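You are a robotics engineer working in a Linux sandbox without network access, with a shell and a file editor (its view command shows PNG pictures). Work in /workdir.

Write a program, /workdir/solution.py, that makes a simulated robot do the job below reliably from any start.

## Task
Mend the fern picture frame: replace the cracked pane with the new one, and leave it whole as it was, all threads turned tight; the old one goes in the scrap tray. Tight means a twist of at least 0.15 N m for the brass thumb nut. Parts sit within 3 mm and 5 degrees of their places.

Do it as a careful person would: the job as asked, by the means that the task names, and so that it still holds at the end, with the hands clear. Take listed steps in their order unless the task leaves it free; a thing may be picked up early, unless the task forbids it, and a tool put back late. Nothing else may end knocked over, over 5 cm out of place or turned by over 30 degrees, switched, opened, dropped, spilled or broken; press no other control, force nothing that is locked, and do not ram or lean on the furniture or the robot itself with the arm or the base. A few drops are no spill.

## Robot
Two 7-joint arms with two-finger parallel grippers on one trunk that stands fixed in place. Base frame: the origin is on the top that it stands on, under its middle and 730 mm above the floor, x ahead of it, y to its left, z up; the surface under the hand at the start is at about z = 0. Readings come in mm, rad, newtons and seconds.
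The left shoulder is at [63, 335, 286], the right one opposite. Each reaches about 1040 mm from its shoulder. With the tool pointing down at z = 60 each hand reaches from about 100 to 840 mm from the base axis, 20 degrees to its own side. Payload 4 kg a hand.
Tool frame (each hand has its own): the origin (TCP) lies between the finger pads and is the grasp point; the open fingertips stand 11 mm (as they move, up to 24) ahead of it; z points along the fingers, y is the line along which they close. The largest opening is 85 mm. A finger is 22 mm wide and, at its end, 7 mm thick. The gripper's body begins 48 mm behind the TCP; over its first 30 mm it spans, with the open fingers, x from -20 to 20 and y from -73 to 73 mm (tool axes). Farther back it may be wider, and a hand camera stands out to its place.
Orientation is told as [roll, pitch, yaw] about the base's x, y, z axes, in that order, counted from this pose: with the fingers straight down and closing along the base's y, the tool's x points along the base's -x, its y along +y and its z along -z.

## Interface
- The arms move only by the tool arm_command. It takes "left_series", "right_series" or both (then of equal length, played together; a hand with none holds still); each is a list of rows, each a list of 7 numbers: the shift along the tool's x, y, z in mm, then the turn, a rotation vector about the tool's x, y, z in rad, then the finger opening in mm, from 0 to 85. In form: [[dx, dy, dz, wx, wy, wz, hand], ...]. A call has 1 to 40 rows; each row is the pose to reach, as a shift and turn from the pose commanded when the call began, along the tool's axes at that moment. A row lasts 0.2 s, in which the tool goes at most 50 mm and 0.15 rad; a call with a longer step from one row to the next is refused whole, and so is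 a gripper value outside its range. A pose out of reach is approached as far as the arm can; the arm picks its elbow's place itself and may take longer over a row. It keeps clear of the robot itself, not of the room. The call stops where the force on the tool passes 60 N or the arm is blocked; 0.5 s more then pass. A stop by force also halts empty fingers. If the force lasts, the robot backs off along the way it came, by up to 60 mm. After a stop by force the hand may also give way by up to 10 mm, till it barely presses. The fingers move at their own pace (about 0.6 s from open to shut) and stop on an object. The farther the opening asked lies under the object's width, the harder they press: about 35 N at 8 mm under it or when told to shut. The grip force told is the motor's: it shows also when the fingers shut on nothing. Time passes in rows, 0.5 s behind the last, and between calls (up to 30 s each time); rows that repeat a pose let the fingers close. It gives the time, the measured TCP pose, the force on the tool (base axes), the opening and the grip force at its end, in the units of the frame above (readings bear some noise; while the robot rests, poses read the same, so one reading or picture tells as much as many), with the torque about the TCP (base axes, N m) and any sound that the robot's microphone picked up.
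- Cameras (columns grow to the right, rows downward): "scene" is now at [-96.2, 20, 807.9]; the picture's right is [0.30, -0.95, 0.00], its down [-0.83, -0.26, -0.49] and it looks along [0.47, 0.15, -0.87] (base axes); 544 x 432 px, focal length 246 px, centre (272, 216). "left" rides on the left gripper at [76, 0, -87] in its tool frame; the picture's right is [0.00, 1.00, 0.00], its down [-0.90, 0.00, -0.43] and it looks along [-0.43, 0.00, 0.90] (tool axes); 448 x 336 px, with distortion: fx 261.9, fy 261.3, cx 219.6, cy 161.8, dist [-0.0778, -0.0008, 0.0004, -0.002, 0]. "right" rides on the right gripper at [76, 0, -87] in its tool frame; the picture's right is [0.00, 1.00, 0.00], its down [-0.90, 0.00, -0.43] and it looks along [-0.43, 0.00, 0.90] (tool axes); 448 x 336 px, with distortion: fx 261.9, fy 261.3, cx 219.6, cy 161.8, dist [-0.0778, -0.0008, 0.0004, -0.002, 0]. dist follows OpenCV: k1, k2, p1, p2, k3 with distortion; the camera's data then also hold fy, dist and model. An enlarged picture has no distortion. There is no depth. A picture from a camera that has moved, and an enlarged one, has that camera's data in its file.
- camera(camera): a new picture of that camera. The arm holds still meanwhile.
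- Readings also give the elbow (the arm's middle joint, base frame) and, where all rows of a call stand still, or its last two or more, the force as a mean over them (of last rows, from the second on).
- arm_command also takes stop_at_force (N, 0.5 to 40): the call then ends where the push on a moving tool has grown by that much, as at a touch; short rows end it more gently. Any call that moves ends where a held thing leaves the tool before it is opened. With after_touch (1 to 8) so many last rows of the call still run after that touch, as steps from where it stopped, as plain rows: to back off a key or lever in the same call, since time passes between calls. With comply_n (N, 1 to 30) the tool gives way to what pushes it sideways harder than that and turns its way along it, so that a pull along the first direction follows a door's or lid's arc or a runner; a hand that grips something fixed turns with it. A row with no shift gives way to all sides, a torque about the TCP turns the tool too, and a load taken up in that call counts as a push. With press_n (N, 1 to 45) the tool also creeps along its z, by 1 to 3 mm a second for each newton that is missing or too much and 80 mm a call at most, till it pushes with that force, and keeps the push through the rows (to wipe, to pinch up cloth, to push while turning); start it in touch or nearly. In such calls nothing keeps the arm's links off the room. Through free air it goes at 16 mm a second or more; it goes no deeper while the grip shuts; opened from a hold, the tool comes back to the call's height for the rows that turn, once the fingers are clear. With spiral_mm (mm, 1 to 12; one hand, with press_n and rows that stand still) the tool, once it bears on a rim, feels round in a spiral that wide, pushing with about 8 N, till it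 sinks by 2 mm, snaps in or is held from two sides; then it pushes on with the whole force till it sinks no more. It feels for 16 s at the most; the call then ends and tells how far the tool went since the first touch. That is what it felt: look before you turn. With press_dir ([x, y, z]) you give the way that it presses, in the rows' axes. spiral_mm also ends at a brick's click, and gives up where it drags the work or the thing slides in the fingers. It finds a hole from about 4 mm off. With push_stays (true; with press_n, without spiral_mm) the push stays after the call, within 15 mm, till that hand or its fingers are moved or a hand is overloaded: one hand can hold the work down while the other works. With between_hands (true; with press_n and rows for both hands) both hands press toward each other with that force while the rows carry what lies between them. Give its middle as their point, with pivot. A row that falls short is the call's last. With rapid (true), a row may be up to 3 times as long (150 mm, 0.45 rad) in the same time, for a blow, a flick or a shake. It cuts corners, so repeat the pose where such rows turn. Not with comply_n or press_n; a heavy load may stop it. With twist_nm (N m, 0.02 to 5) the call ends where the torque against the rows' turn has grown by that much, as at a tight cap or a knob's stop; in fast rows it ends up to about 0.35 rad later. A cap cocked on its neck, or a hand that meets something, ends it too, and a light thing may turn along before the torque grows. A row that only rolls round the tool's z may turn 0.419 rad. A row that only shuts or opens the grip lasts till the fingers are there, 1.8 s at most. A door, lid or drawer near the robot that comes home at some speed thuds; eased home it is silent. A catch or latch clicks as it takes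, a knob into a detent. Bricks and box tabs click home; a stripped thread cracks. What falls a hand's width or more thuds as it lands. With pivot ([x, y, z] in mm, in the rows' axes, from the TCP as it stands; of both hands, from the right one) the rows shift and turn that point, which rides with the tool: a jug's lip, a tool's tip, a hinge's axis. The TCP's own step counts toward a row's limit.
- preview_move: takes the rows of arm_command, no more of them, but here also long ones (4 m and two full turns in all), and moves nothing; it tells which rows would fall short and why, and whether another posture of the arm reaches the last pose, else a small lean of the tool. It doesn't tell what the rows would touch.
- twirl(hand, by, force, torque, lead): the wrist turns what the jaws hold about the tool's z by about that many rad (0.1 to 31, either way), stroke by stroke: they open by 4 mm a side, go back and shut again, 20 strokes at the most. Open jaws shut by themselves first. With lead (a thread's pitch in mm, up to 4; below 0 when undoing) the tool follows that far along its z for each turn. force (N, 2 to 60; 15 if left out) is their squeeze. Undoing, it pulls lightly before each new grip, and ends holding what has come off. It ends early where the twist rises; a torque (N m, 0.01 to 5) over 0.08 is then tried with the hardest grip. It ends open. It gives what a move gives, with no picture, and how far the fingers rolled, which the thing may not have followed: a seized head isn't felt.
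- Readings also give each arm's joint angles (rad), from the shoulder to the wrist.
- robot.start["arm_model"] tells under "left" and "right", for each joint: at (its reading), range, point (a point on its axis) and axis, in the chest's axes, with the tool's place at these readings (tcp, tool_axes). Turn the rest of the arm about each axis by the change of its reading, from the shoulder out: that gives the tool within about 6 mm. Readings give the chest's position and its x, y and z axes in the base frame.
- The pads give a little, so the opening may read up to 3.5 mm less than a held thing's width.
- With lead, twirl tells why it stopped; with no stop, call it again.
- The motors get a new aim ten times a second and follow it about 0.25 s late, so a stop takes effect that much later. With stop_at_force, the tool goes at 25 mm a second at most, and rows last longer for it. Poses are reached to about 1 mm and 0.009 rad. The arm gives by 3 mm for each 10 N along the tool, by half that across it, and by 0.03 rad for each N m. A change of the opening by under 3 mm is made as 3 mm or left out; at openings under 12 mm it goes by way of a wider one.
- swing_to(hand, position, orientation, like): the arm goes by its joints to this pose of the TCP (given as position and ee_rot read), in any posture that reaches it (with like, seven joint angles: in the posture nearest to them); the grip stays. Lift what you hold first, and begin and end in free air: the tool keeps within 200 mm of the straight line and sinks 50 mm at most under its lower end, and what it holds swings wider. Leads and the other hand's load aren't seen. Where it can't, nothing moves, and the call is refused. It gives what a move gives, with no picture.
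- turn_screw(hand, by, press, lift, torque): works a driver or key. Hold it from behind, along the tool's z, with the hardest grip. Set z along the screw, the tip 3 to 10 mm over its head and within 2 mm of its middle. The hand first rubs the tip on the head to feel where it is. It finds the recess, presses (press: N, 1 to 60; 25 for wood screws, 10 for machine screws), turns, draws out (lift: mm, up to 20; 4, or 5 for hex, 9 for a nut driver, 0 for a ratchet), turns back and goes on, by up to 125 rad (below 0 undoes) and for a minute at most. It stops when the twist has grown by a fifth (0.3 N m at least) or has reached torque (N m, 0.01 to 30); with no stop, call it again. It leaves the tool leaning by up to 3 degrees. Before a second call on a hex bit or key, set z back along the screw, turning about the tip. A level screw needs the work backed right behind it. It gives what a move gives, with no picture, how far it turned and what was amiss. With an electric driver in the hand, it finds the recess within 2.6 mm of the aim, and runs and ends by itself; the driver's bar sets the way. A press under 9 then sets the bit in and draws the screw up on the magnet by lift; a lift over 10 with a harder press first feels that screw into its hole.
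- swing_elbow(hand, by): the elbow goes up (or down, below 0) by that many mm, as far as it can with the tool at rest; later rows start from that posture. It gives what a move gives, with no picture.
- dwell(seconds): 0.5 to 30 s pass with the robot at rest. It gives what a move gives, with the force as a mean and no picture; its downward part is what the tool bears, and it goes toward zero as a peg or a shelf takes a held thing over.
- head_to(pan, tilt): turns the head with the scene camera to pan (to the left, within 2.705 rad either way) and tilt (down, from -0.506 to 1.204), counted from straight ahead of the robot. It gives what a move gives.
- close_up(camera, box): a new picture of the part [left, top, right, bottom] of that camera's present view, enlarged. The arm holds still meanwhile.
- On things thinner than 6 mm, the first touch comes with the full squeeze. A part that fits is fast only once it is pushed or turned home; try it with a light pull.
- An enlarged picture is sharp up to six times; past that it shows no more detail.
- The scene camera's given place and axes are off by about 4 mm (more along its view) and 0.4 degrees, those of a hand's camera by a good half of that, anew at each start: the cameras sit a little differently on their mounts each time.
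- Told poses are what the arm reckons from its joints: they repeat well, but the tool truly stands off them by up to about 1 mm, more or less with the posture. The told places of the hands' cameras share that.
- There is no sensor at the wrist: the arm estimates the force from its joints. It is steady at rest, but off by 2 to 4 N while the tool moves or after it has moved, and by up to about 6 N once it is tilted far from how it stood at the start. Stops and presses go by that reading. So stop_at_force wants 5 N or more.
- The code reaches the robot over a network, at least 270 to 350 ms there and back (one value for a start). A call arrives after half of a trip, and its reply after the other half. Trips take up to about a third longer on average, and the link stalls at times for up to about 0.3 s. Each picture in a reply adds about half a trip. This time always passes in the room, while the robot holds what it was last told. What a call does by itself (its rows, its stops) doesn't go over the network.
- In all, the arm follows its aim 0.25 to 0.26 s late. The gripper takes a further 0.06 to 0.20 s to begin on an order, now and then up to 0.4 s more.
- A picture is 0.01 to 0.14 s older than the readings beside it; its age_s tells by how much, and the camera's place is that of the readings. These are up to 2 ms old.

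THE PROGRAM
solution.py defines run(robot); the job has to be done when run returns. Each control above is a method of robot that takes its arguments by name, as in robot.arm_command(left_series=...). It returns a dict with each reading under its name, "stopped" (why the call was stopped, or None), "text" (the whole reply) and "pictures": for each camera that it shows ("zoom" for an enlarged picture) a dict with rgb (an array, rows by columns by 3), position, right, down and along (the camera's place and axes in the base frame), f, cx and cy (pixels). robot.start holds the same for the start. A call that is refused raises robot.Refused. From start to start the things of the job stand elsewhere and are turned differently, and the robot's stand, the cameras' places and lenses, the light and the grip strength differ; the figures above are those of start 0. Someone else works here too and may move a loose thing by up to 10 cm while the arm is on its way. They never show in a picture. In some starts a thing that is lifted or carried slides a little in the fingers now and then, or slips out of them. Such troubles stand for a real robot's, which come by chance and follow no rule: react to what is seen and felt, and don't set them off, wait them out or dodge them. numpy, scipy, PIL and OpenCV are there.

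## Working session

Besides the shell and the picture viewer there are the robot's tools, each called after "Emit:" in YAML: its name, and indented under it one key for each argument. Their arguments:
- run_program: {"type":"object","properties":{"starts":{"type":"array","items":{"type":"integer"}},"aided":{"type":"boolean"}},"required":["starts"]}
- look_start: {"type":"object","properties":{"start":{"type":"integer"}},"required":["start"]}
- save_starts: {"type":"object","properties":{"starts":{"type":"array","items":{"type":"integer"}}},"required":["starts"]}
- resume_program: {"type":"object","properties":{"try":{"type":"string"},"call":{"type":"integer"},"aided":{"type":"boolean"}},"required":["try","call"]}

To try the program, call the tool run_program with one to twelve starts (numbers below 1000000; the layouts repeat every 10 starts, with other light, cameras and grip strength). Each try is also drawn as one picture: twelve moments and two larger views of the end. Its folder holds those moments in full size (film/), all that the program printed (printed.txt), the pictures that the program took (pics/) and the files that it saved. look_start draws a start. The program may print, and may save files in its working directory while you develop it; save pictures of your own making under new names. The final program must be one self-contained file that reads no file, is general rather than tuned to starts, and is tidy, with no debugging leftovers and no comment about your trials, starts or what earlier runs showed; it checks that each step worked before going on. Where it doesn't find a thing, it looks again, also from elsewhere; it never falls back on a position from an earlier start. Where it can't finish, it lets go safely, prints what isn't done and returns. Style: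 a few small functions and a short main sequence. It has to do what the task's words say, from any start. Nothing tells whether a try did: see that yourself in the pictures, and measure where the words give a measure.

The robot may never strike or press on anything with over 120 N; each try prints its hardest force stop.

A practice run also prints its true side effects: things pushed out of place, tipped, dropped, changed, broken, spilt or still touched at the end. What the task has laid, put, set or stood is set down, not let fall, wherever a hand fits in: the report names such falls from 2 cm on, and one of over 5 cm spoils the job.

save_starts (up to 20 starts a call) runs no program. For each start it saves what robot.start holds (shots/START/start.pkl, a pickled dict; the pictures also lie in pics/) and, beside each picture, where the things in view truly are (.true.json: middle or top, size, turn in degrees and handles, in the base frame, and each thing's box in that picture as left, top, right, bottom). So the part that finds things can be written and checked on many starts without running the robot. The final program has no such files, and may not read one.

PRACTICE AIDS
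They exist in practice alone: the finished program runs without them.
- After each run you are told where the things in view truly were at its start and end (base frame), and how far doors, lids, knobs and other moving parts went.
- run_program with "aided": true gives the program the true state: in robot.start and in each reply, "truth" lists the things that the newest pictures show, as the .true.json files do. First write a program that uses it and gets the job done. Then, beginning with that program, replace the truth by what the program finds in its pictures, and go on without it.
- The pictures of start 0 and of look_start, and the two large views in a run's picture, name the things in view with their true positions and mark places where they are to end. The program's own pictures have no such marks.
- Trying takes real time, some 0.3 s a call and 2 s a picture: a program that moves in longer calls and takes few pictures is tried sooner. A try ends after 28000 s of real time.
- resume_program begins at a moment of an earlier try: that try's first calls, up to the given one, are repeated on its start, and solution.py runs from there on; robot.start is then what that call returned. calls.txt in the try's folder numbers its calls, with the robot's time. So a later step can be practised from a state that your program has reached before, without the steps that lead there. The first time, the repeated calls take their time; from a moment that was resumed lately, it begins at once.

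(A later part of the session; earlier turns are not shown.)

Emit:
run_program:
  starts: [20,27,28,30,31,32,33,34,35,36,37,39]
  aided: true

```text
start 20: the program ran to its end; ended at 608 s after 176 calls; force stops 0; side effects: so scrap was pushed out of place; ks shirt was pushed out of place; picture: runs/015_start20/film.png
truly, at the start (base frame, mm): fern picture middle [329.0, 172.0, 46.0], turned -111.0 degrees; new pane middle [239.0, 457.0, 66.0], turned -104.0 degrees; oak rim middle [329.0, 172.0, 77.0], turned -111.0 degrees; brass thumb nut middle [301.0, 276.0, 90.0], turned -111.0 degrees; brass thumb nut middle [239.0, 112.0, 90.0], turned -111.0 degrees; brass thumb nut middle [419.0, 232.0, 90.0], turned -111.0 degrees; brass thumb nut middle [357.0, 67.0, 90.0], turned -111.0 degrees; cracked pane middle [329.0, 172.0, 69.0], turned -111.0 degrees; scrap top [319.0, -119.0, 4.0], turned -82.0 degrees; glazing leaflet middle [603.0, -83.0, 133.0], turned -93.0 degrees; scrap tray middle [319.0, -119.0, 15.0], turned -82.0 degrees; easel leaflet middle [637.0, 431.0, 133.0], turned -90.0 degrees; felted block middle [239.0, 457.0, 32.0], turned -104.0 degrees; red team shirt middle [316.0, -389.0, 35.0], its own corners (two of the hem, then the upper outer ends) [[236.0, -383.0, 2.0], [315.0, -363.0, 1.0], [334.0, -487.0, 1.0], [256.0, -316.0, 3.0]], the middle of its top edge [408.0, -441.0, 2.0], 18% lying open
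truly, at the end (base frame, mm): fern picture middle [453.0, -243.0, 75.0], turned -44.0 degrees; new pane middle [239.0, 457.0, 66.0], turned -104.0 degrees; oak rim middle [454.0, -233.0, 105.0], turned -44.0 degrees; brass thumb nut middle [200.0, 280.0, 8.0], turned -93.0 degrees; brass thumb nut middle [473.0, -332.0, 151.0], turned -67.0 degrees; brass thumb nut middle [584.0, -415.0, 8.0], turned -88.0 degrees; brass thumb nut middle [579.0, -391.0, 8.0], turned 126.0 degrees; cracked pane middle [454.0, -236.0, 97.0], turned -44.0 degrees; scrap top [427.0, -378.0, 5.0], turned -99.0 degrees; scrap tray middle [427.0, -378.0, 16.0], turned -99.0 degrees; red team shirt middle [347.0, -511.0, 35.0], its own corners (two of the hem, then the upper outer ends) [[258.0, -510.0, 2.0], [355.0, -517.0, 15.0], [339.0, -541.0, 1.0], [300.0, -491.0, 1.0]], the middle of its top edge [466.0, -541.0, 2.0], 12% lying open; glazing leaflet middle [641.0, -86.0, 133.0], turned -87.0 degrees; shipping label middle [183.0, 761.0, 75.0], turned -90.0 degrees
SLIP at call 159
retry take_off_nut 3
raised take_off_nut Unfinished('the right arm did not get through')
Stopped: the right arm did not get through. Not done: take nut 4 off; take the rim off; lay the cracked pane in the scrap tray; put the new pane on; put the rim on; turn nut 1 on tight; turn nut 2 on tight; turn nut 3 on tight; turn nut 4 on tight; slide the frame back.

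start 27: the program ran to its end; ended at 1084 s after 319 calls; force stops 0; side effects: none; picture: runs/015_start27/film.png
truly, at the start (base frame, mm): fern picture middle [231.0, 278.0, 46.0], turned -68.0 degrees; new pane middle [281.0, 627.0, 66.0], turned -67.0 degrees; oak rim middle [231.0, 278.0, 77.0], turned -68.0 degrees; brass thumb nut middle [140.0, 336.0, 90.0], turned -68.0 degrees; brass thumb nut middle [205.0, 172.0, 90.0], turned -68.0 degrees; brass thumb nut middle [256.0, 383.0, 90.0], turned -68.0 degrees; brass thumb nut middle [322.0, 219.0, 90.0], turned -68.0 degrees; cracked pane middle [231.0, 278.0, 69.0], turned -68.0 degrees; scrap top [306.0, -23.0, 4.0], turned -70.0 degrees; easel leaflet middle [637.0, 531.0, 133.0], turned -90.0 degrees; red team shirt middle [316.0, -289.0, 35.0], its own corners (two of the hem, then the upper outer ends) [[236.0, -283.0, 2.0], [315.0, -263.0, 1.0], [334.0, -387.0, 1.0], [256.0, -216.0, 3.0]], the middle of its top edge [409.0, -341.0, 2.0], 18% lying open; felted block middle [281.0, 627.0, 32.0], turned -67.0 degrees; shipping label middle [183.0, 861.0, 75.0], turned -90.0 degrees; label feeder middle [209.0, 861.0, 38.0], turned -90.0 degrees; glazing leaflet middle [573.0, 55.0, 133.0], turned -90.0 degrees; scrap tray middle [306.0, -23.0, 15.0], turned -70.0 degrees
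truly, at the end (base frame, mm): 
retry slide_frame
retry make_room
raised put_on_nut Unfinished('a nut does not get tight on its seat')
Stopped: a nut does not get tight on its seat. Not done: turn nut 1 on tight; turn nut 2 on tight; turn nut 3 on tight; turn nut 4 on tight; slide the frame back.

start 28: the program ran to its end; ended at 297 s after 114 calls; force stops 0; side effects: none; picture: runs/015_start28/film.png
truly, at the start (base frame, mm): fern picture middle [279.0, 266.0, 46.0], turned -119.0 degrees; new pane middle [302.0, 625.0, 66.0], turned -60.0 degrees; oak rim middle [279.0, 266.0, 77.0], turned -119.0 degrees; brass thumb nut middle [267.0, 373.0, 90.0], turned -119.0 degrees; brass thumb nut middle [182.0, 220.0, 90.0], turned -119.0 degrees; brass thumb nut middle [377.0, 312.0, 90.0], turned -119.0 degrees; brass thumb nut middle [292.0, 158.0, 90.0], turned -119.0 degrees; cracked pane middle [279.0, 266.0, 69.0], turned -119.0 degrees; scrap top [312.0, -39.0, 4.0], turned -83.0 degrees; glazing leaflet middle [603.0, 85.0, 133.0], turned -87.0 degrees; scrap tray middle [312.0, -39.0, 15.0], turned -83.0 degrees; felted block middle [302.0, 625.0, 32.0], turned -60.0 degrees; easel leaflet middle [637.0, 531.0, 133.0], turned -90.0 degrees; red team shirt middle [316.0, -289.0, 35.0], its own corners (two of the hem, then the upper outer ends) [[236.0, -283.0, 2.0], [315.0, -263.0, 1.0], [334.0, -387.0, 1.0], [256.0, -216.0, 3.0]], the middle of its top edge [409.0, -341.0, 2.0], 18% lying open
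truly, at the end (base frame, mm): fern picture middle [311.0, 244.0, 46.0], turned -80.0 degrees; new pane middle [302.0, 625.0, 66.0], turned -60.0 degrees; oak rim middle [311.0, 244.0, 77.0], turned -80.0 degrees; brass thumb nut middle [451.0, -168.0, 8.0], turned 73.0 degrees; brass thumb nut middle [264.0, 146.0, 90.0], turned -80.0 degrees; brass thumb nut middle [357.0, 341.0, 90.0], turned -80.0 degrees; brass thumb nut middle [388.0, 168.0, 90.0], turned -80.0 degrees; cracked pane middle [311.0, 244.0, 69.0], turned -80.0 degrees; scrap top [312.0, -39.0, 4.0], turned -83.0 degrees; red team shirt middle [316.0, -289.0, 35.0], its own corners (two of the hem, then the upper outer ends) [[236.0, -283.0, 2.0], [315.0, -263.0, 1.0], [334.0, -387.0, 1.0], [256.0, -216.0, 3.0]], the middle of its top edge [409.0, -341.0, 2.0], 18% lying open; scrap tray middle [312.0, -39.0, 15.0], turned -83.0 degrees; glazing leaflet middle [603.0, 85.0, 133.0], turned -87.0 degrees; shipping label middle [183.0, 861.0, 75.0], turned -90.0 degrees
retry slide_frame
retry make_room
retry slide_frame
retry make_room
retry slide_frame
retry make_room
retry slide_frame
retry make_room
raised take_off_nut Unfinished('the right arm did not get through')
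Stopped: the right arm did not get through. Not done: take nut 1 off; take nut 2 off; take nut 3 off; take nut 4 off; take the rim off; lay the cracked pane in the scrap tray; put the new pane on; put the rim on; turn nut 1 on tight; turn nut 2 on tight; turn nut 3 on tight; turn nut 4 on tight; slide the frame back.

start 30: the program ran to its end; ended at 845 s after 284 calls; force stops 0; side effects: none; picture: runs/015_start30/film.png
truly, at the start (base frame, mm): fern picture middle [329.0, 172.0, 46.0], turned -111.0 degrees; new pane middle [238.0, 457.0, 66.0], turned -104.0 degrees; oak rim middle [329.0, 172.0, 77.0], turned -111.0 degrees; brass thumb nut middle [301.0, 276.0, 90.0], turned -111.0 degrees; brass thumb nut middle [239.0, 112.0, 90.0], turned -111.0 degrees; brass thumb nut middle [419.0, 232.0, 90.0], turned -111.0 degrees; brass thumb nut middle [357.0, 67.0, 90.0], turned -111.0 degrees; cracked pane middle [329.0, 172.0, 69.0], turned -111.0 degrees; scrap top [319.0, -119.0, 4.0], turned -82.0 degrees; easel leaflet middle [637.0, 431.0, 133.0], turned -90.0 degrees; glazing leaflet middle [603.0, -83.0, 133.0], turned -93.0 degrees; scrap tray middle [319.0, -119.0, 15.0], turned -82.0 degrees; felted block middle [238.0, 457.0, 32.0], turned -104.0 degrees
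truly, at the end (base frame, mm): fern picture middle [331.0, 168.0, 46.0], turned -101.0 degrees; new pane middle [238.0, 457.0, 66.0], turned -104.0 degrees; oak rim middle [405.0, 385.0, 6.0], turned -101.0 degrees; brass thumb nut middle [210.0, 250.0, 8.0], turned 45.0 degrees; brass thumb nut middle [170.0, 111.0, 8.0], turned 44.0 degrees; brass thumb nut middle [199.0, 180.0, 8.0], turned 62.0 degrees; brass thumb nut middle [190.0, 51.0, 8.0], turned -19.0 degrees; cracked pane middle [323.0, -143.0, 6.0], turned 98.0 degrees; scrap top [319.0, -122.0, 4.0], turned -82.0 degrees; shipping label middle [183.0, 761.0, 75.0], turned -90.0 degrees; red team shirt middle [316.0, -389.0, 35.0], its own corners (two of the hem, then the upper outer ends) [[236.0, -383.0, 2.0], [315.0, -363.0, 1.0], [334.0, -487.0, 1.0], [256.0, -316.0, 3.0]], the middle of its top edge [409.0, -441.0, 2.0], 18% lying open; label feeder middle [209.0, 761.0, 38.0], turned -90.0 degrees
retry slide_frame
retry make_room
retry put_on_new_pane
retry put_on_new_pane
retry put_on_new_pane
retry put_on_new_pane
retry put_on_new_pane
Stopped: a step failed five times. Not done: put the new pane on; put the rim on; turn nut 1 on tight; turn nut 2 on tight; turn nut 3 on tight; turn nut 4 on tight; slide the frame back.

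start 31: the program ran to its end; ended at 137 s after 73 calls; force stops 0; side effects: none; picture: runs/015_start31/film.png
truly, at the start (base frame, mm): fern picture middle [291.0, 217.0, 46.0], turned -117.0 degrees; new pane middle [312.0, 544.0, 66.0], turned -93.0 degrees; oak rim middle [291.0, 217.0, 77.0], turned -117.0 degrees; brass thumb nut middle [275.0, 324.0, 90.0], turned -117.0 degrees; brass thumb nut middle [195.0, 168.0, 90.0], turned -117.0 degrees; brass thumb nut middle [387.0, 267.0, 90.0], turned -117.0 degrees; brass thumb nut middle [307.0, 110.0, 90.0], turned -117.0 degrees; cracked pane middle [291.0, 217.0, 69.0], turned -117.0 degrees; scrap top [334.0, -97.0, 4.0], turned -117.0 degrees; felted block middle [312.0, 544.0, 32.0], turned -93.0 degrees; easel leaflet middle [637.0, 431.0, 133.0], turned -90.0 degrees; shipping label middle [183.0, 761.0, 75.0], turned -90.0 degrees; label feeder middle [209.0, 761.0, 38.0], turned -90.0 degrees; scrap tray middle [334.0, -97.0, 15.0], turned -117.0 degrees; glazing leaflet middle [631.0, -40.0, 133.0], turned -89.0 degrees; red tape gun middle [247.0, 905.0, 29.0], turned 2.0 degrees
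truly, at the end (base frame, mm): fern picture middle [307.0, 208.0, 46.0], turned -89.0 degrees; new pane middle [312.0, 544.0, 66.0], turned -93.0 degrees; oak rim middle [307.0, 208.0, 77.0], turned -89.0 degrees; brass thumb nut middle [242.0, 295.0, 90.0], turned -89.0 degrees; brass thumb nut middle [246.0, 119.0, 90.0], turned -89.0 degrees; brass thumb nut middle [368.0, 298.0, 90.0], turned -89.0 degrees; brass thumb nut middle [372.0, 122.0, 90.0], turned -89.0 degrees; cracked pane middle [307.0, 208.0, 69.0], turned -89.0 degrees; scrap top [334.0, -97.0, 4.0], turned -117.0 degrees; felted block middle [312.0, 544.0, 32.0], turned -93.0 degrees; scrap tray middle [334.0, -97.0, 15.0], turned -117.0 degrees; easel leaflet middle [637.0, 431.0, 133.0], turned -90.0 degrees
retry slide_frame
retry make_room
retry slide_frame
retry make_room
retry slide_frame
retry make_room
retry slide_frame
retry make_room
retry slide_frame
retry make_room
Stopped: a step failed five times. Not done: make room; take nut 1 off; take nut 2 off; take nut 3 off; take nut 4 off; take the rim off; lay the cracked pane in the scrap tray; put the new pane on; put the rim on; turn nut 1 on tight; turn nut 2 on tight; turn nut 3 on tight; turn nut 4 on tight; slide the frame back.

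start 32: the program ran to its end; ended at 1265 s after 325 calls; force stops 0; side effects: none; picture: runs/015_start32/film.png
truly, at the start (base frame, mm): fern picture middle [253.0, 218.0, 46.0], turned -111.0 degrees; new pane middle [286.0, 538.0, 66.0], turned -95.0 degrees; oak rim middle [253.0, 218.0, 77.0], turned -111.0 degrees; brass thumb nut middle [227.0, 323.0, 90.0], turned -111.0 degrees; brass thumb nut middle [162.0, 159.0, 90.0], turned -111.0 degrees; brass thumb nut middle [344.0, 277.0, 90.0], turned -111.0 degrees; brass thumb nut middle [280.0, 113.0, 90.0], turned -111.0 degrees; cracked pane middle [253.0, 218.0, 69.0], turned -111.0 degrees; scrap top [331.0, -53.0, 4.0], turned -91.0 degrees; easel leaflet middle [637.0, 431.0, 133.0], turned -90.0 degrees; felted block middle [286.0, 538.0, 32.0], turned -95.0 degrees; scrap tray middle [331.0, -53.0, 15.0], turned -91.0 degrees; glazing leaflet middle [554.0, -122.0, 133.0], turned -90.0 degrees; shipping label middle [183.0, 761.0, 75.0], turned -90.0 degrees
truly, at the end (base frame, mm): fern picture middle [297.0, 239.0, 46.0], turned -92.0 degrees; new pane middle [298.0, 239.0, 69.0], turned -92.0 degrees; oak rim middle [298.0, 240.0, 77.0], turned -92.0 degrees; brass thumb nut middle [237.0, 329.0, 90.0], turned -53.0 degrees; brass thumb nut middle [180.0, 0.0, 8.0], turned -145.0 degrees; brass thumb nut middle [363.0, 325.0, 90.0], turned 48.0 degrees; brass thumb nut middle [430.0, 160.0, 8.0], turned -82.0 degrees; cracked pane middle [330.0, -77.0, 6.0], turned 89.0 degrees; scrap top [330.0, -56.0, 4.0], turned -91.0 degrees; felted block middle [286.0, 538.0, 32.0], turned -95.0 degrees; easel leaflet middle [637.0, 431.0, 133.0], turned -90.0 degrees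; red team shirt middle [316.0, -389.0, 35.0], its own corners (two of the hem, then the upper outer ends) [[236.0, -383.0, 2.0], [315.0, -363.0, 1.0], [334.0, -487.0, 1.0], [256.0, -316.0, 3.0]], the middle of its top edge [408.0, -441.0, 2.0], 18% lying open; glazing leaflet middle [554.0, -122.0, 133.0], turned -90.0 degrees
retry slide_frame
retry make_room
raised put_on_nut Unfinished('the left arm did not get through')
Stopped: the left arm did not get through. Not done: turn nut 3 on tight; turn nut 4 on tight; slide the frame back.

start 33: the program ran to its end; ended at 755 s after 233 calls; force stops 0; side effects: none; picture: runs/015_start33/film.png
truly, at the start (base frame, mm): fern picture middle [331.0, 185.0, 46.0], turned -66.0 degrees; new pane middle [221.0, 462.0, 66.0], turned -87.0 degrees; oak rim middle [331.0, 185.0, 77.0], turned -66.0 degrees; brass thumb nut middle [237.0, 239.0, 90.0], turned -66.0 degrees; brass thumb nut middle [310.0, 79.0, 90.0], turned -66.0 degrees; brass thumb nut middle [352.0, 291.0, 90.0], turned -66.0 degrees; brass thumb nut middle [424.0, 131.0, 90.0], turned -66.0 degrees; cracked pane middle [331.0, 185.0, 69.0], turned -66.0 degrees; scrap top [308.0, -119.0, 4.0], turned -78.0 degrees; glazing leaflet middle [599.0, -54.0, 133.0], turned -88.0 degrees; scrap tray middle [308.0, -119.0, 15.0], turned -78.0 degrees; easel leaflet middle [637.0, 431.0, 133.0], turned -90.0 degrees; felted block middle [221.0, 462.0, 32.0], turned -87.0 degrees; red team shirt middle [316.0, -389.0, 35.0], its own corners (two of the hem, then the upper outer ends) [[236.0, -383.0, 2.0], [315.0, -363.0, 1.0], [334.0, -487.0, 1.0], [256.0, -316.0, 3.0]], the middle of its top edge [408.0, -441.0, 2.0], 18%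 lying open
truly, at the end (base frame, mm): fern picture middle [302.0, 170.0, 46.0], turned -66.0 degrees; new pane middle [221.0, 462.0, 66.0], turned -87.0 degrees; oak rim middle [406.0, 416.0, 6.0], turned -96.0 degrees; brass thumb nut middle [150.0, 200.0, 8.0], turned 145.0 degrees; brass thumb nut middle [209.0, 60.0, 8.0], turned 133.0 degrees; brass thumb nut middle [409.0, 250.0, 8.0], turned -56.0 degrees; brass thumb nut middle [440.0, 190.0, 8.0], turned 10.0 degrees; cracked pane middle [313.0, -142.0, 6.0], turned 102.0 degrees; scrap top [308.0, -121.0, 4.0], turned -78.0 degrees; red team shirt middle [316.0, -389.0, 35.0], its own corners (two of the hem, then the upper outer ends) [[236.0, -383.0, 2.0], [315.0, -363.0, 1.0], [334.0, -487.0, 1.0], [256.0, -316.0, 3.0]], the middle of its top edge [408.0, -441.0, 2.0], 18% lying open; scrap tray middle [308.0, -121.0, 15.0], turned -78.0 degrees; shipping label middle [183.0, 761.0, 75.0], turned -90.0 degrees; glazing leaflet middle [599.0, -54.0, 133.0], turned -88.0 degrees; label feeder middle [209.0, 761.0, 38.0], turned -90.0 degrees
raised put_on_new_pane Refused('it found no way there; nothing moved')
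Stopped: it found no way there; nothing moved. Not done: put the new pane on; put the rim on; turn nut 1 on tight; turn nut 2 on tight; turn nut 3 on tight; turn nut 4 on tight; slide the frame back.

start 34: the program ran to its end; ended at 923 s after 297 calls; force stops 0; side effects: none; picture: runs/015_start34/film.png
truly, at the start (base frame, mm): fern picture middle [200.0, 172.0, 46.0], turned -104.0 degrees; new pane middle [281.0, 525.0, 66.0], turned -61.0 degrees; oak rim middle [200.0, 172.0, 77.0], turned -104.0 degrees; brass thumb nut middle [159.0, 272.0, 90.0], turned -104.0 degrees; brass thumb nut middle [118.0, 101.0, 90.0], turned -104.0 degrees; brass thumb nut middle [282.0, 242.0, 90.0], turned -104.0 degrees; brass thumb nut middle [240.0, 71.0, 90.0], turned -104.0 degrees; cracked pane middle [200.0, 172.0, 69.0], turned -104.0 degrees; scrap top [321.0, -101.0, 4.0], turned -90.0 degrees; scrap tray middle [321.0, -101.0, 15.0], turned -90.0 degrees; felted block middle [281.0, 525.0, 32.0], turned -61.0 degrees; glazing leaflet middle [586.0, -143.0, 133.0], turned -77.0 degrees; easel leaflet middle [637.0, 431.0, 133.0], turned -90.0 degrees; shipping label middle [183.0, 761.0, 75.0], turned -90.0 degrees; label feeder middle [209.0, 761.0, 38.0], turned -90.0 degrees
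truly, at the end (base frame, mm): fern picture middle [288.0, 233.0, 46.0], turned -95.0 degrees; new pane middle [288.0, 232.0, 69.0], turned -95.0 degrees; oak rim middle [105.0, 130.0, 6.0], turned -65.0 degrees; brass thumb nut middle [420.0, 260.0, 8.0], turned -102.0 degrees; brass thumb nut middle [300.0, 70.0, 8.0], turned -177.0 degrees; brass thumb nut middle [360.0, 380.0, 8.0], turned 68.0 degrees; brass thumb nut middle [411.0, 140.0, 8.0], turned -79.0 degrees; cracked pane middle [323.0, -124.0, 6.0], turned 90.0 degrees; scrap top [321.0, -102.0, 4.0], turned -90.0 degrees; felted block middle [281.0, 525.0, 32.0], turned -61.0 degrees; shipping label middle [183.0, 761.0, 75.0], turned -90.0 degrees; easel leaflet middle [637.0, 431.0, 133.0], turned -90.0 degrees; scrap tray middle [321.0, -102.0, 15.0], turned -90.0 degrees; label feeder middle [209.0, 761.0, 38.0], turned -90.0 degrees
retry slide_frame
retry make_room
retry scrap_old_pane
retry scrap_old_pane
retry scrap_old_pane
raised put_on_new_pane Unfinished('the new pane does not sit on the studs')
Stopped: the new pane does not sit on the studs. Not done: put the new pane on; put the rim on; turn nut 1 on tight; turn nut 2 on tight; turn nut 3 on tight; turn nut 4 on tight; slide the frame back.

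start 35: the program ran to its end; ended at 1647 s after 359 calls; force stops 0; side effects: none; picture: runs/015_start35/film.png
truly, at the start (base frame, mm): fern picture middle [192.0, 193.0, 46.0], turned -88.0 degrees; new pane middle [271.0, 465.0, 66.0], turned -75.0 degrees; oak rim middle [192.0, 193.0, 77.0], turned -88.0 degrees; brass thumb nut middle [127.0, 279.0, 90.0], turned -88.0 degrees; brass thumb nut middle [132.0, 103.0, 90.0], turned -88.0 degrees; brass thumb nut middle [253.0, 283.0, 90.0], turned -88.0 degrees; brass thumb nut middle [258.0, 107.0, 90.0], turned -88.0 degrees; cracked pane middle [192.0, 193.0, 69.0], turned -88.0 degrees; scrap top [287.0, -112.0, 4.0], turned -108.0 degrees; red team shirt middle [316.0, -389.0, 35.0], its own corners (two of the hem, then the upper outer ends) [[236.0, -383.0, 2.0], [315.0, -363.0, 1.0], [334.0, -487.0, 1.0], [256.0, -316.0, 3.0]], the middle of its top edge [409.0, -441.0, 2.0], 18% lying open; felted block middle [271.0, 465.0, 32.0], turned -75.0 degrees; easel leaflet middle [637.0, 431.0, 133.0], turned -90.0 degrees; glazing leaflet middle [621.0, -24.0, 133.0], turned -86.0 degrees; scrap tray middle [287.0, -112.0, 15.0], turned -108.0 degrees; shipping label middle [183.0, 761.0, 75.0], turned -90.0 degrees; label feeder middle [209.0, 761.0, 38.0], turned -90.0 degrees
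truly, at the end (base frame, mm): fern picture middle [294.0, 192.0, 46.0], turned -88.0 degrees; new pane middle [294.0, 192.0, 69.0], turned -88.0 degrees; oak rim middle [293.0, 193.0, 77.0], turned -88.0 degrees; brass thumb nut middle [228.0, 278.0, 90.0], turned 77.0 degrees; brass thumb nut middle [234.0, 102.0, 90.0], turned -81.0 degrees; brass thumb nut middle [354.0, 283.0, 90.0], turned 108.0 degrees; brass thumb nut middle [360.0, 107.0, 90.0], turned 95.0 degrees; cracked pane middle [280.0, -134.0, 6.0], turned 72.0 degrees; scrap top [286.0, -114.0, 4.0], turned -108.0 degrees; scrap tray middle [286.0, -114.0, 15.0], turned -108.0 degrees; felted block middle [271.0, 465.0, 32.0], turned -75.0 degrees; shipping label middle [183.0, 761.0, 75.0], turned -90.0 degrees; glazing leaflet middle [621.0, -24.0, 133.0], turned -86.0 degrees; label feeder middle [209.0, 761.0, 38.0], turned -90.0 degrees
retry put_on_nut 0
raised put_on_nut Unfinished('a nut does not get tight on its seat')
Stopped: a nut does not get tight on its seat. Not done: turn nut 4 on tight; slide the frame back.

start 36: the program ran to its end; ended at 1070 s after 316 calls; force stops 0; side effects: none; picture: runs/015_start36/film.png
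truly, at the start (base frame, mm): fern picture middle [196.0, 20.0, 46.0], turned -99.0 degrees; new pane middle [235.0, 339.0, 66.0], turned -98.0 degrees; oak rim middle [196.0, 20.0, 77.0], turned -99.0 degrees; brass thumb nut middle [147.0, 117.0, 90.0], turned -99.0 degrees; brass thumb nut middle [120.0, -57.0, 90.0], turned -99.0 degrees; brass thumb nut middle [271.0, 98.0, 90.0], turned -99.0 degrees; brass thumb nut middle [245.0, -76.0, 90.0], turned -99.0 degrees; cracked pane middle [196.0, 20.0, 69.0], turned -99.0 degrees; scrap top [285.0, -275.0, 4.0], turned -88.0 degrees; easel leaflet middle [587.0, 281.0, 133.0], turned -90.0 degrees; glazing leaflet middle [557.0, -205.0, 133.0], turned -85.0 degrees; red team shirt middle [266.0, -539.0, 35.0], its own corners (two of the hem, then the upper outer ends) [[186.0, -533.0, 2.0], [265.0, -513.0, 1.0], [284.0, -637.0, 1.0], [206.0, -466.0, 3.0]], the middle of its top edge [358.0, -591.0, 2.0], 18% lying open; scrap tray middle [285.0, -275.0, 15.0], turned -88.0 degrees
truly, at the end (base frame, mm): 
SLIP at call 259
retry put_on_rim
retry put_on_rim
raised put_on_nut Unfinished('a nut does not get tight on its seat')
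Stopped: a nut does not get tight on its seat. Not done: turn nut 1 on tight; turn nut 2 on tight; turn nut 3 on tight; turn nut 4 on tight; slide the frame back.

start 37: the program ran to its end; ended at 671 s after 191 calls; force stops 0; side effects: none; picture: runs/015_start37/film.png
truly, at the start (base frame, mm): fern picture middle [231.0, 278.0, 46.0], turned -68.0 degrees; new pane middle [281.0, 627.0, 66.0], turned -67.0 degrees; oak rim middle [231.0, 278.0, 77.0], turned -68.0 degrees; brass thumb nut middle [140.0, 336.0, 90.0], turned -68.0 degrees; brass thumb nut middle [205.0, 172.0, 90.0], turned -68.0 degrees; brass thumb nut middle [256.0, 383.0, 90.0], turned -68.0 degrees; brass thumb nut middle [322.0, 219.0, 90.0], turned -68.0 degrees; cracked pane middle [231.0, 278.0, 69.0], turned -68.0 degrees; scrap top [306.0, -23.0, 4.0], turned -70.0 degrees; felted block middle [281.0, 627.0, 32.0], turned -67.0 degrees; red team shirt middle [316.0, -289.0, 35.0], its own corners (two of the hem, then the upper outer ends) [[236.0, -283.0, 2.0], [315.0, -263.0, 1.0], [334.0, -387.0, 1.0], [256.0, -216.0, 3.0]], the middle of its top edge [409.0, -341.0, 2.0], 18% lying open; easel leaflet middle [637.0, 531.0, 133.0], turned -90.0 degrees; shipping label middle [183.0, 861.0, 75.0], turned -90.0 degrees; label feeder middle [209.0, 861.0, 38.0], turned -90.0 degrees; glazing leaflet middle [573.0, 55.0, 133.0], turned -90.0 degrees
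truly, at the end (base frame, mm): fern picture middle [305.0, 261.0, 46.0], turned -88.0 degrees; new pane middle [281.0, 627.0, 66.0], turned -67.0 degrees; oak rim middle [305.0, 261.0, 77.0], turned -88.0 degrees; brass thumb nut middle [501.0, -239.0, 8.0], turned 160.0 degrees; brass thumb nut middle [443.0, -177.0, 8.0], turned -3.0 degrees; brass thumb nut middle [430.0, 350.0, 8.0], turned -52.0 degrees; brass thumb nut middle [561.0, -250.0, 8.0], turned 145.0 degrees; cracked pane middle [305.0, 261.0, 69.0], turned -88.0 degrees; scrap top [306.0, -23.0, 4.0], turned -70.0 degrees; red team shirt middle [316.0, -289.0, 35.0], its own corners (two of the hem, then the upper outer ends) [[236.0, -283.0, 2.0], [315.0, -263.0, 1.0], [334.0, -387.0, 1.0], [256.0, -216.0, 3.0]], the middle of its top edge [409.0, -341.0, 2.0], 18% lying open; scrap tray middle [306.0, -23.0, 15.0], turned -70.0 degrees; glazing leaflet middle [573.0, 55.0, 133.0], turned -90.0 degrees; shipping label middle [183.0, 861.0, 75.0], turned -90.0 degrees
retry slide_frame
retry make_room
raised take_off_nut Unfinished('the right arm did not get through')
Stopped: the right arm did not get through. Not done: take nut 4 off; take the rim off; lay the cracked pane in the scrap tray; put the new pane on; put the rim on; turn nut 1 on tight; turn nut 2 on tight; turn nut 3 on tight; turn nut 4 on tight; slide the frame back.

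start 39: the program ran to its end; ended at 1082 s after 310 calls; force stops 0; side effects: none; picture: runs/015_start39/film.png
truly, at the start (base frame, mm): fern picture middle [183.0, -13.0, 46.0], turned -104.0 degrees; new pane middle [280.0, 277.0, 66.0], turned -112.0 degrees; oak rim middle [183.0, -13.0, 77.0], turned -104.0 degrees; brass thumb nut middle [144.0, 88.0, 90.0], turned -104.0 degrees; brass thumb nut middle [100.0, -82.0, 90.0], turned -104.0 degrees; brass thumb nut middle [266.0, 57.0, 90.0], turned -104.0 degrees; brass thumb nut middle [222.0, -114.0, 90.0], turned -104.0 degrees; cracked pane middle [183.0, -13.0, 69.0], turned -104.0 degrees; scrap top [315.0, -300.0, 4.0], turned -71.0 degrees; glazing leaflet middle [608.0, -266.0, 133.0], turned -92.0 degrees; red team shirt middle [316.0, -589.0, 35.0], its own corners (two of the hem, then the upper outer ends) [[236.0, -583.0, 2.0], [315.0, -563.0, 1.0], [334.0, -687.0, 1.0], [256.0, -516.0, 3.0]], the middle of its top edge [408.0, -641.0, 2.0], 18% lying open; scrap tray middle [315.0, -300.0, 15.0], turned -71.0 degrees; easel leaflet middle [637.0, 231.0, 133.0], turned -90.0 degrees
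truly, at the end (base frame, mm): fern picture middle [224.0, -9.0, 46.0], turned -96.0 degrees; new pane middle [223.0, -9.0, 69.0], turned -96.0 degrees; oak rim middle [225.0, -9.0, 77.0], turned -95.0 degrees; brass thumb nut middle [170.0, 85.0, 90.0], turned 61.0 degrees; brass thumb nut middle [150.0, -161.0, 8.0], turned -25.0 degrees; brass thumb nut middle [370.0, 160.0, 8.0], turned -9.0 degrees; brass thumb nut middle [429.0, -161.0, 8.0], turned 176.0 degrees; cracked pane middle [322.0, -323.0, 6.0], turned 109.0 degrees; scrap top [314.0, -303.0, 4.0], turned -71.0 degrees; felted block middle [280.0, 277.0, 32.0], turned -112.0 degrees; shipping label middle [183.0, 561.0, 75.0], turned -90.0 degrees; scrap tray middle [314.0, -303.0, 15.0], turned -71.0 degrees; label feeder middle [209.0, 561.0, 38.0], turned -90.0 degrees
retry slide_frame
retry make_room
raised put_on_nut Unfinished('a nut does not get tight on its seat')
Stopped: a nut does not get tight on its seat. Not done: turn nut 1 on tight; turn nut 2 on tight; turn nut 3 on tight; turn nut 4 on tight; slide the frame back.
```

```bash
cd /workdir && ls && ls runs | tail -30 && wc -l src/* && cat src/a_base.py src/c_arm.py
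```

```text
dev
lg
lq
mc.py
mont.py
pics
runs
shots
solution.py
src
start0
tab.py
009_start14
009_start17
010_start10
010_start14
010_start17
011_start14
012_start14
013_start20
013_start21
013_start22
013_start23
013_start24
013_start25
013_start26
013_start27
013_start28
013_start29
014_start23
015_start20
015_start27
015_start28
015_start30
015_start31
015_start32
015_start33
015_start34
015_start35
015_start36
015_start37
015_start39
  109 src/a_base.py
  136 src/b_vision.py
  176 src/c_arm.py
  206 src/d_plan.py
  122 src/e_find.py
  341 src/f_steps.py
 1090 total
"""Replace the cracked pane of a stand-off picture frame.

Lengths are in mm and angles in rad. Poses are 4 x 4 matrices in the base frame. A thing's pose
lies under its middle, with x along its long side and z up.
"""
from collections import namedtuple
from contextlib import contextmanager, suppress
from itertools import product

import cv2
import numpy as np
from numpy.linalg import inv, norm
from scipy import ndimage
from scipy.spatial.transform import Rotation


class Unfinished(Exception):
    """A step could not be done."""


class Dropped(Unfinished):
    """A thing has slipped out of the fingers."""


def best(options):
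    """Of tuples that begin with a score, the one with the highest."""
    return max(options, key=lambda option: option[0])


# ---------------------------------------------------------------- poses

def shift(x=0.0, y=0.0, z=0.0):
    pose = np.eye(4)
    pose[:3, 3] = x, y, z
    return pose


def turn(axis, angle):
    i, j = {"x": (1, 2), "y": (2, 0), "z": (0, 1)}[axis]
    pose = np.eye(4)
    pose[i, i] = pose[j, j] = np.cos(angle)
    pose[j, i], pose[i, j] = np.sin(angle), -np.sin(angle)
    return pose


def as_step(pose):
    """Shift and rotation vector of a pose."""
    return np.r_[pose[:3, 3], Rotation.from_matrix(pose[:3, :3]).as_rotvec()]


def from_step(step):
    pose = shift(*step[:3])
    pose[:3, :3] = Rotation.from_rotvec(step[3:]).as_matrix()
    return pose


def line(start, end, count):
    """Evenly spaced poses after start, up to end."""
    step = as_step(inv(start) @ end)
    return [start @ from_step(step * k / count) for k in range(1, count + 1)]


def carry(pose, points):
    return np.asarray(points, float) @ pose[:3, :3].T + pose[:3, 3]


def yaw_of(pose):
    return np.arctan2(pose[1, 0], pose[0, 0])


def flat(x, y, yaw, z=0.0):
    return shift(x, y, z) @ turn("z", yaw)


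def on_mat(pose):
    return flat(*pose[:2, 3], yaw_of(pose))


def raised(pose, by):
    return shift(z=by) @ pose


def at_height(pose, z):
    return raised(pose, z - pose[2, 3])


def apart(a, b):
    """Distance of two poses, seen from above."""
    return norm(a[:2, 3] - b[:2, 3])


def tilt_between(a, b):
    """The angle between two poses' z axes, in degrees."""
    return np.degrees(np.arccos(np.clip(a[:3, 2] @ b[:3, 2], -1, 1)))


def corners(half_x, half_y, z=0.0):
    return np.array([(i * half_x, j * half_y, z) for i, j in ((1, 1), (1, -1), (-1, -1), (-1, 1))])


# ---------------------------------------------------------------- the parts

# Half length, half width and height. "glass" is the frame without its rim, "base" without its pane too.
SIZES = {"frame": (105, 80, 98), "glass": (105, 80, 71), "base": (98, 73, 42), "stud": (5, 5, 91),
         "pane": (105, 80, 68), "tray": (130, 105, 30), "rim": (105, 80, 12), "nut": (12, 12, 15)}
STUDS = corners(88, 63)
BLOCK_TOP, PANE_SEAT, RIM_SEAT, NUT_SEAT, STUD_TIP = 64, 67, 71, 83, 91
PITCH = 1.0
DOWN = turn("x", np.pi)  # fingers down, the camera toward the pose's x


# ---------------------------------------------------------------- the arms

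class Arm:
    """One arm with its hand camera. Keeps the commanded pose, since rows count from it."""
    CLEAR = 160  # at this height the fingers pass over every thing of the job

    def __init__(self, robot, name, resting_place):
        self.robot, self.name, self.side = robot, name, 1 if name == "left" else -1
        self.reply = robot.start
        self.shoulder = np.array([60, 330 * self.side, 286])
        self.rest = self.facing(np.array(resting_place))
        self.aim, self.opening = self.pose, 85
        self.lens, self.lens_pose, self.lens_error = robot.start["pictures"][name], self.pose, np.zeros(3)

    def read(self, reading):
        return np.array(self.reply[f"{self.name}_{reading}"], float)

    @property
    def pose(self):
        pose = shift(*self.read("position"))
        pose[:3, :3] = Rotation.from_euler("xyz", self.read("ee_rot")).as_matrix()
        return pose @ turn("y", np.pi)

    @property
    def loaded(self):
        return self.read("finger_force") > 10 and self.read("grip_width") > 1.5

    @property
    def resting(self):
        return self.aim is self.rest

    def above(self, point, z, twist=0.0):
        """Fingers down over a point, the wrist twisted that far from the middle of its range."""
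        x, y = point[:2] - self.shoulder[:2]
        return flat(*point[:2], np.arctan2(y, x) + twist, z) @ DOWN

    def twist(self, pose):
        return -yaw_of(inv(self.above(pose[:3, 3], 0)) @ pose)

    def viewing(self, point, distance, twist=0.0):
        """The pose for looking down on a point from a distance, as upright as the arm reaches."""
        for lean in np.arange(0, 0.7, 0.05):
            pose = (self.above(point, point[2]) @ turn("y", lean) @ turn("z", -twist)
                    @ shift(max(0.3 * distance - 40, 0), 0, -distance))
            if self.posture(pose)[3] > 0.45:
                break
        return pose

    def posture(self, pose, flipped=False):
        """Joint angles that reach a pose with the elbow up and the wrist bent one way or the other."""
        upper, fore, hand = 421, 314, 310
        wrist = carry(pose, (0, 0, -hand)) - self.shoulder
        heading = np.arctan2(wrist[1], wrist[0])
        elbow = np.arccos(np.clip((wrist @ wrist - upper ** 2 - fore ** 2) / (2 * upper * fore), -1, 1))
        lean = np.arctan2(norm(wrist[:2]), wrist[2]) - np.arctan2(fore * np.sin(elbow), upper + fore * np.cos(elbow))
        rest = turn("y", -lean - elbow) @ turn("z", -heading) @ pose
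        way = -1 if flipped else 1
        return np.array([-self.side * heading, lean, 0, elbow,
                         self.side * np.arctan2(way * rest[1, 2], way * rest[0, 2]),
                         way * np.arccos(np.clip(rest[2, 2], -1, 1)),
                         self.side * np.arctan2(-way * rest[2, 1], way * rest[2, 0])])

    def slack(self, pose, flipped=False):
        """How far the arm stays from the trunk, and its joints (at the hand's length) from their limits."""
        q = np.abs(self.posture(pose, flipped))
        links = np.linspace(self.shoulder, carry(pose, (0, 0, -310)), 12)
        return min(norm(links[:, :2], axis=1).min() - 90,
                   300 * min(2.5 - q[3], q[3] - 0.4, 2.9 - q[4], 2.0 - q[5], q[5] - 0.2, 2.8 - q[6]))

    def swing(self, target, flipped=False):
        angles = Rotation.from_matrix((target @ turn("y", np.pi))[:3, :3]).as_euler("xyz")
        self.reply = self.robot.swing_to(hand=self.name, position=target[:3, 3].tolist(),
                                         orientation=angles.tolist(), like=self.posture(target, flipped).tolist())
        self.aim = self.pose if self.reply["stopped"] else target

    def play(self, rows, **guards):
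        """Run rows as they are; tells whether they ran without a stop."""
        rows = np.array(rows, float)
        holding = self.loaded and rows[:, 6].max() <= self.opening
        self.reply = self.robot.arm_command(**{f"{self.name}_series": rows.tolist()}, **guards)
        self.aim, self.opening = self.aim @ from_step(rows[-1, :6]), rows[-1, 6]
        ran = not self.reply["stopped"] and "out of reach" not in self.reply["text"]
        if not ran or "press_n" in guards:
            self.aim = self.pose
        if holding and not self.loaded:
            raise Dropped(f"a part slipped out of the {self.name} hand")
        return ran

    def follow(self, poses, openings, **guards):
        """Pass through poses, one a row."""
        rows = list(zip(poses, np.broadcast_to(openings, len(poses))))
        return all(self.play([[*as_step(inv(self.aim) @ pose), opening] for pose, opening in rows[k:k + 40]], **guards)
                   for k in range(0, len(rows), 40))

    def move(self, *targets, opening=None, stride=40, **guards):
        """Go straight from pose to pose, stride mm a row."""
        poses = [self.aim]
        for target in targets:
            step = as_step(inv(poses[-1]) @ target)
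            poses += line(poses[-1], target, int(0.999 + max(norm(step[:3]), 300 * norm(step[3:])) / stride))
        return self.follow(poses[1:] or poses, self.opening if opening is None else opening, **guards)

    def travel(self, target, **how):
        """Go over the things to a pose with the fingers down, the wrist turning within its range."""
        start, end = (at_height(pose, max(pose[2, 3], self.CLEAR)) for pose in (self.aim, target))
        middle = (start + end)[:3, 3] / 2
        halfway = self.above(middle, middle[2], (self.twist(start) + self.twist(end)) / 2)
        around = [halfway] if abs(self.twist(end) - self.twist(start)) > 1.5 else []
        low = self.aim[2, 3] < self.CLEAR - 1
        if (low and not self.move(start, stride=20)) or not self.move(*around, end, target, **how):
            raise Unfinished(f"the {self.name} arm did not get through")

    def facing(self, point):
        """The resting pose, swung round toward a point as far as the trunk leaves room."""
        heading = self.side * max(self.side * yaw_of(self.above(point, 0)), -0.9)
        return flat(*self.shoulder[:2], heading, 400) @ shift(340) @ DOWN

    def stand_by(self):
        if not self.resting:
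            self.travel(self.facing(self.aim[:3, 3]))
            self.swing(self.rest)

    def come_out(self, point):
        if self.resting:
            self.swing(self.facing(point))

    def catch_up(self):
        """Aim farther by as much as a load keeps the arm short of its aim."""
        target = self.aim
        for _ in range(3):
            if apart(target, self.pose) > 2:
                self.move(shift(*0.8 * (target - self.pose)[:2, 3]) @ self.aim)

    def twirl(self, by, torque):
        """Turn a nut on along its thread; tells whether the twist has reached that torque."""
        self.reply = self.robot.twirl(hand=self.name, by=by, force=25, torque=torque, lead=PITCH)
        self.aim, self.opening = self.pose, self.read("grip_width")
        return "torque asked" in str(self.reply["stopped"])

    def rise(self, by, **how):
        return self.move(raised(self.aim, by), **how)

    def grip(self, opening):
        """Drive the fingers; tells where they stopped."""
        self.move(self.aim, opening=opening)
        return self.read("grip_width")

    def let_go(self):
        """Lower what the hand holds till it rests on something, open, and draw back."""
        if self.loaded:
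            self.move(at_height(self.aim, 25), stride=5, stop_at_force=8)
        self.grip(min(self.read("grip_width") + 14, 85))
        self.move(self.aim @ shift(z=-45), stride=5, stop_at_force=15)

    def look(self, points=None):
        """A picture with the fingers blacked out, enlarged as far as it still holds these points."""
        seen_as = None if points is None else carry(self.lens_pose @ inv(self.pose), points)
        picture = close_up(self.robot, self.name, self.lens, seen_as)
        picture["position"] = picture["position"] - self.pose[:3, :3] @ self.lens_error
        gap = self.read("grip_width") / 2
        tip = 27 - gap ** 2 / 140
        finger = ((12, gap - 2, tip), (12, gap + 15, tip), (20, gap / 2 + 50, -35), (20, 70, -60), (20, 0, -60))
        for side in (1, -1):
            black_out(picture, carry(self.pose, [(s * x, side * y, z) for x, y, z in finger for s in (1, -1)]))
        return picture


def close_up(robot, camera, whole, points):
    size = np.array(whole["rgb"].shape[1::-1])
    pixels = np.clip([(0, 0), size] if points is None else project(whole, points), 0, size)
    half = size * max(*np.ptp(pixels, axis=0) / size, 1 / 6) / 2
    middle = np.clip((pixels.min(0) + pixels.max(0)) / 2, half, size - half)
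    box = np.r_[middle - half, middle + half].round().astype(int).tolist()
    return robot.close_up(camera=camera, box=box)["pictures"]["zoom"]
```

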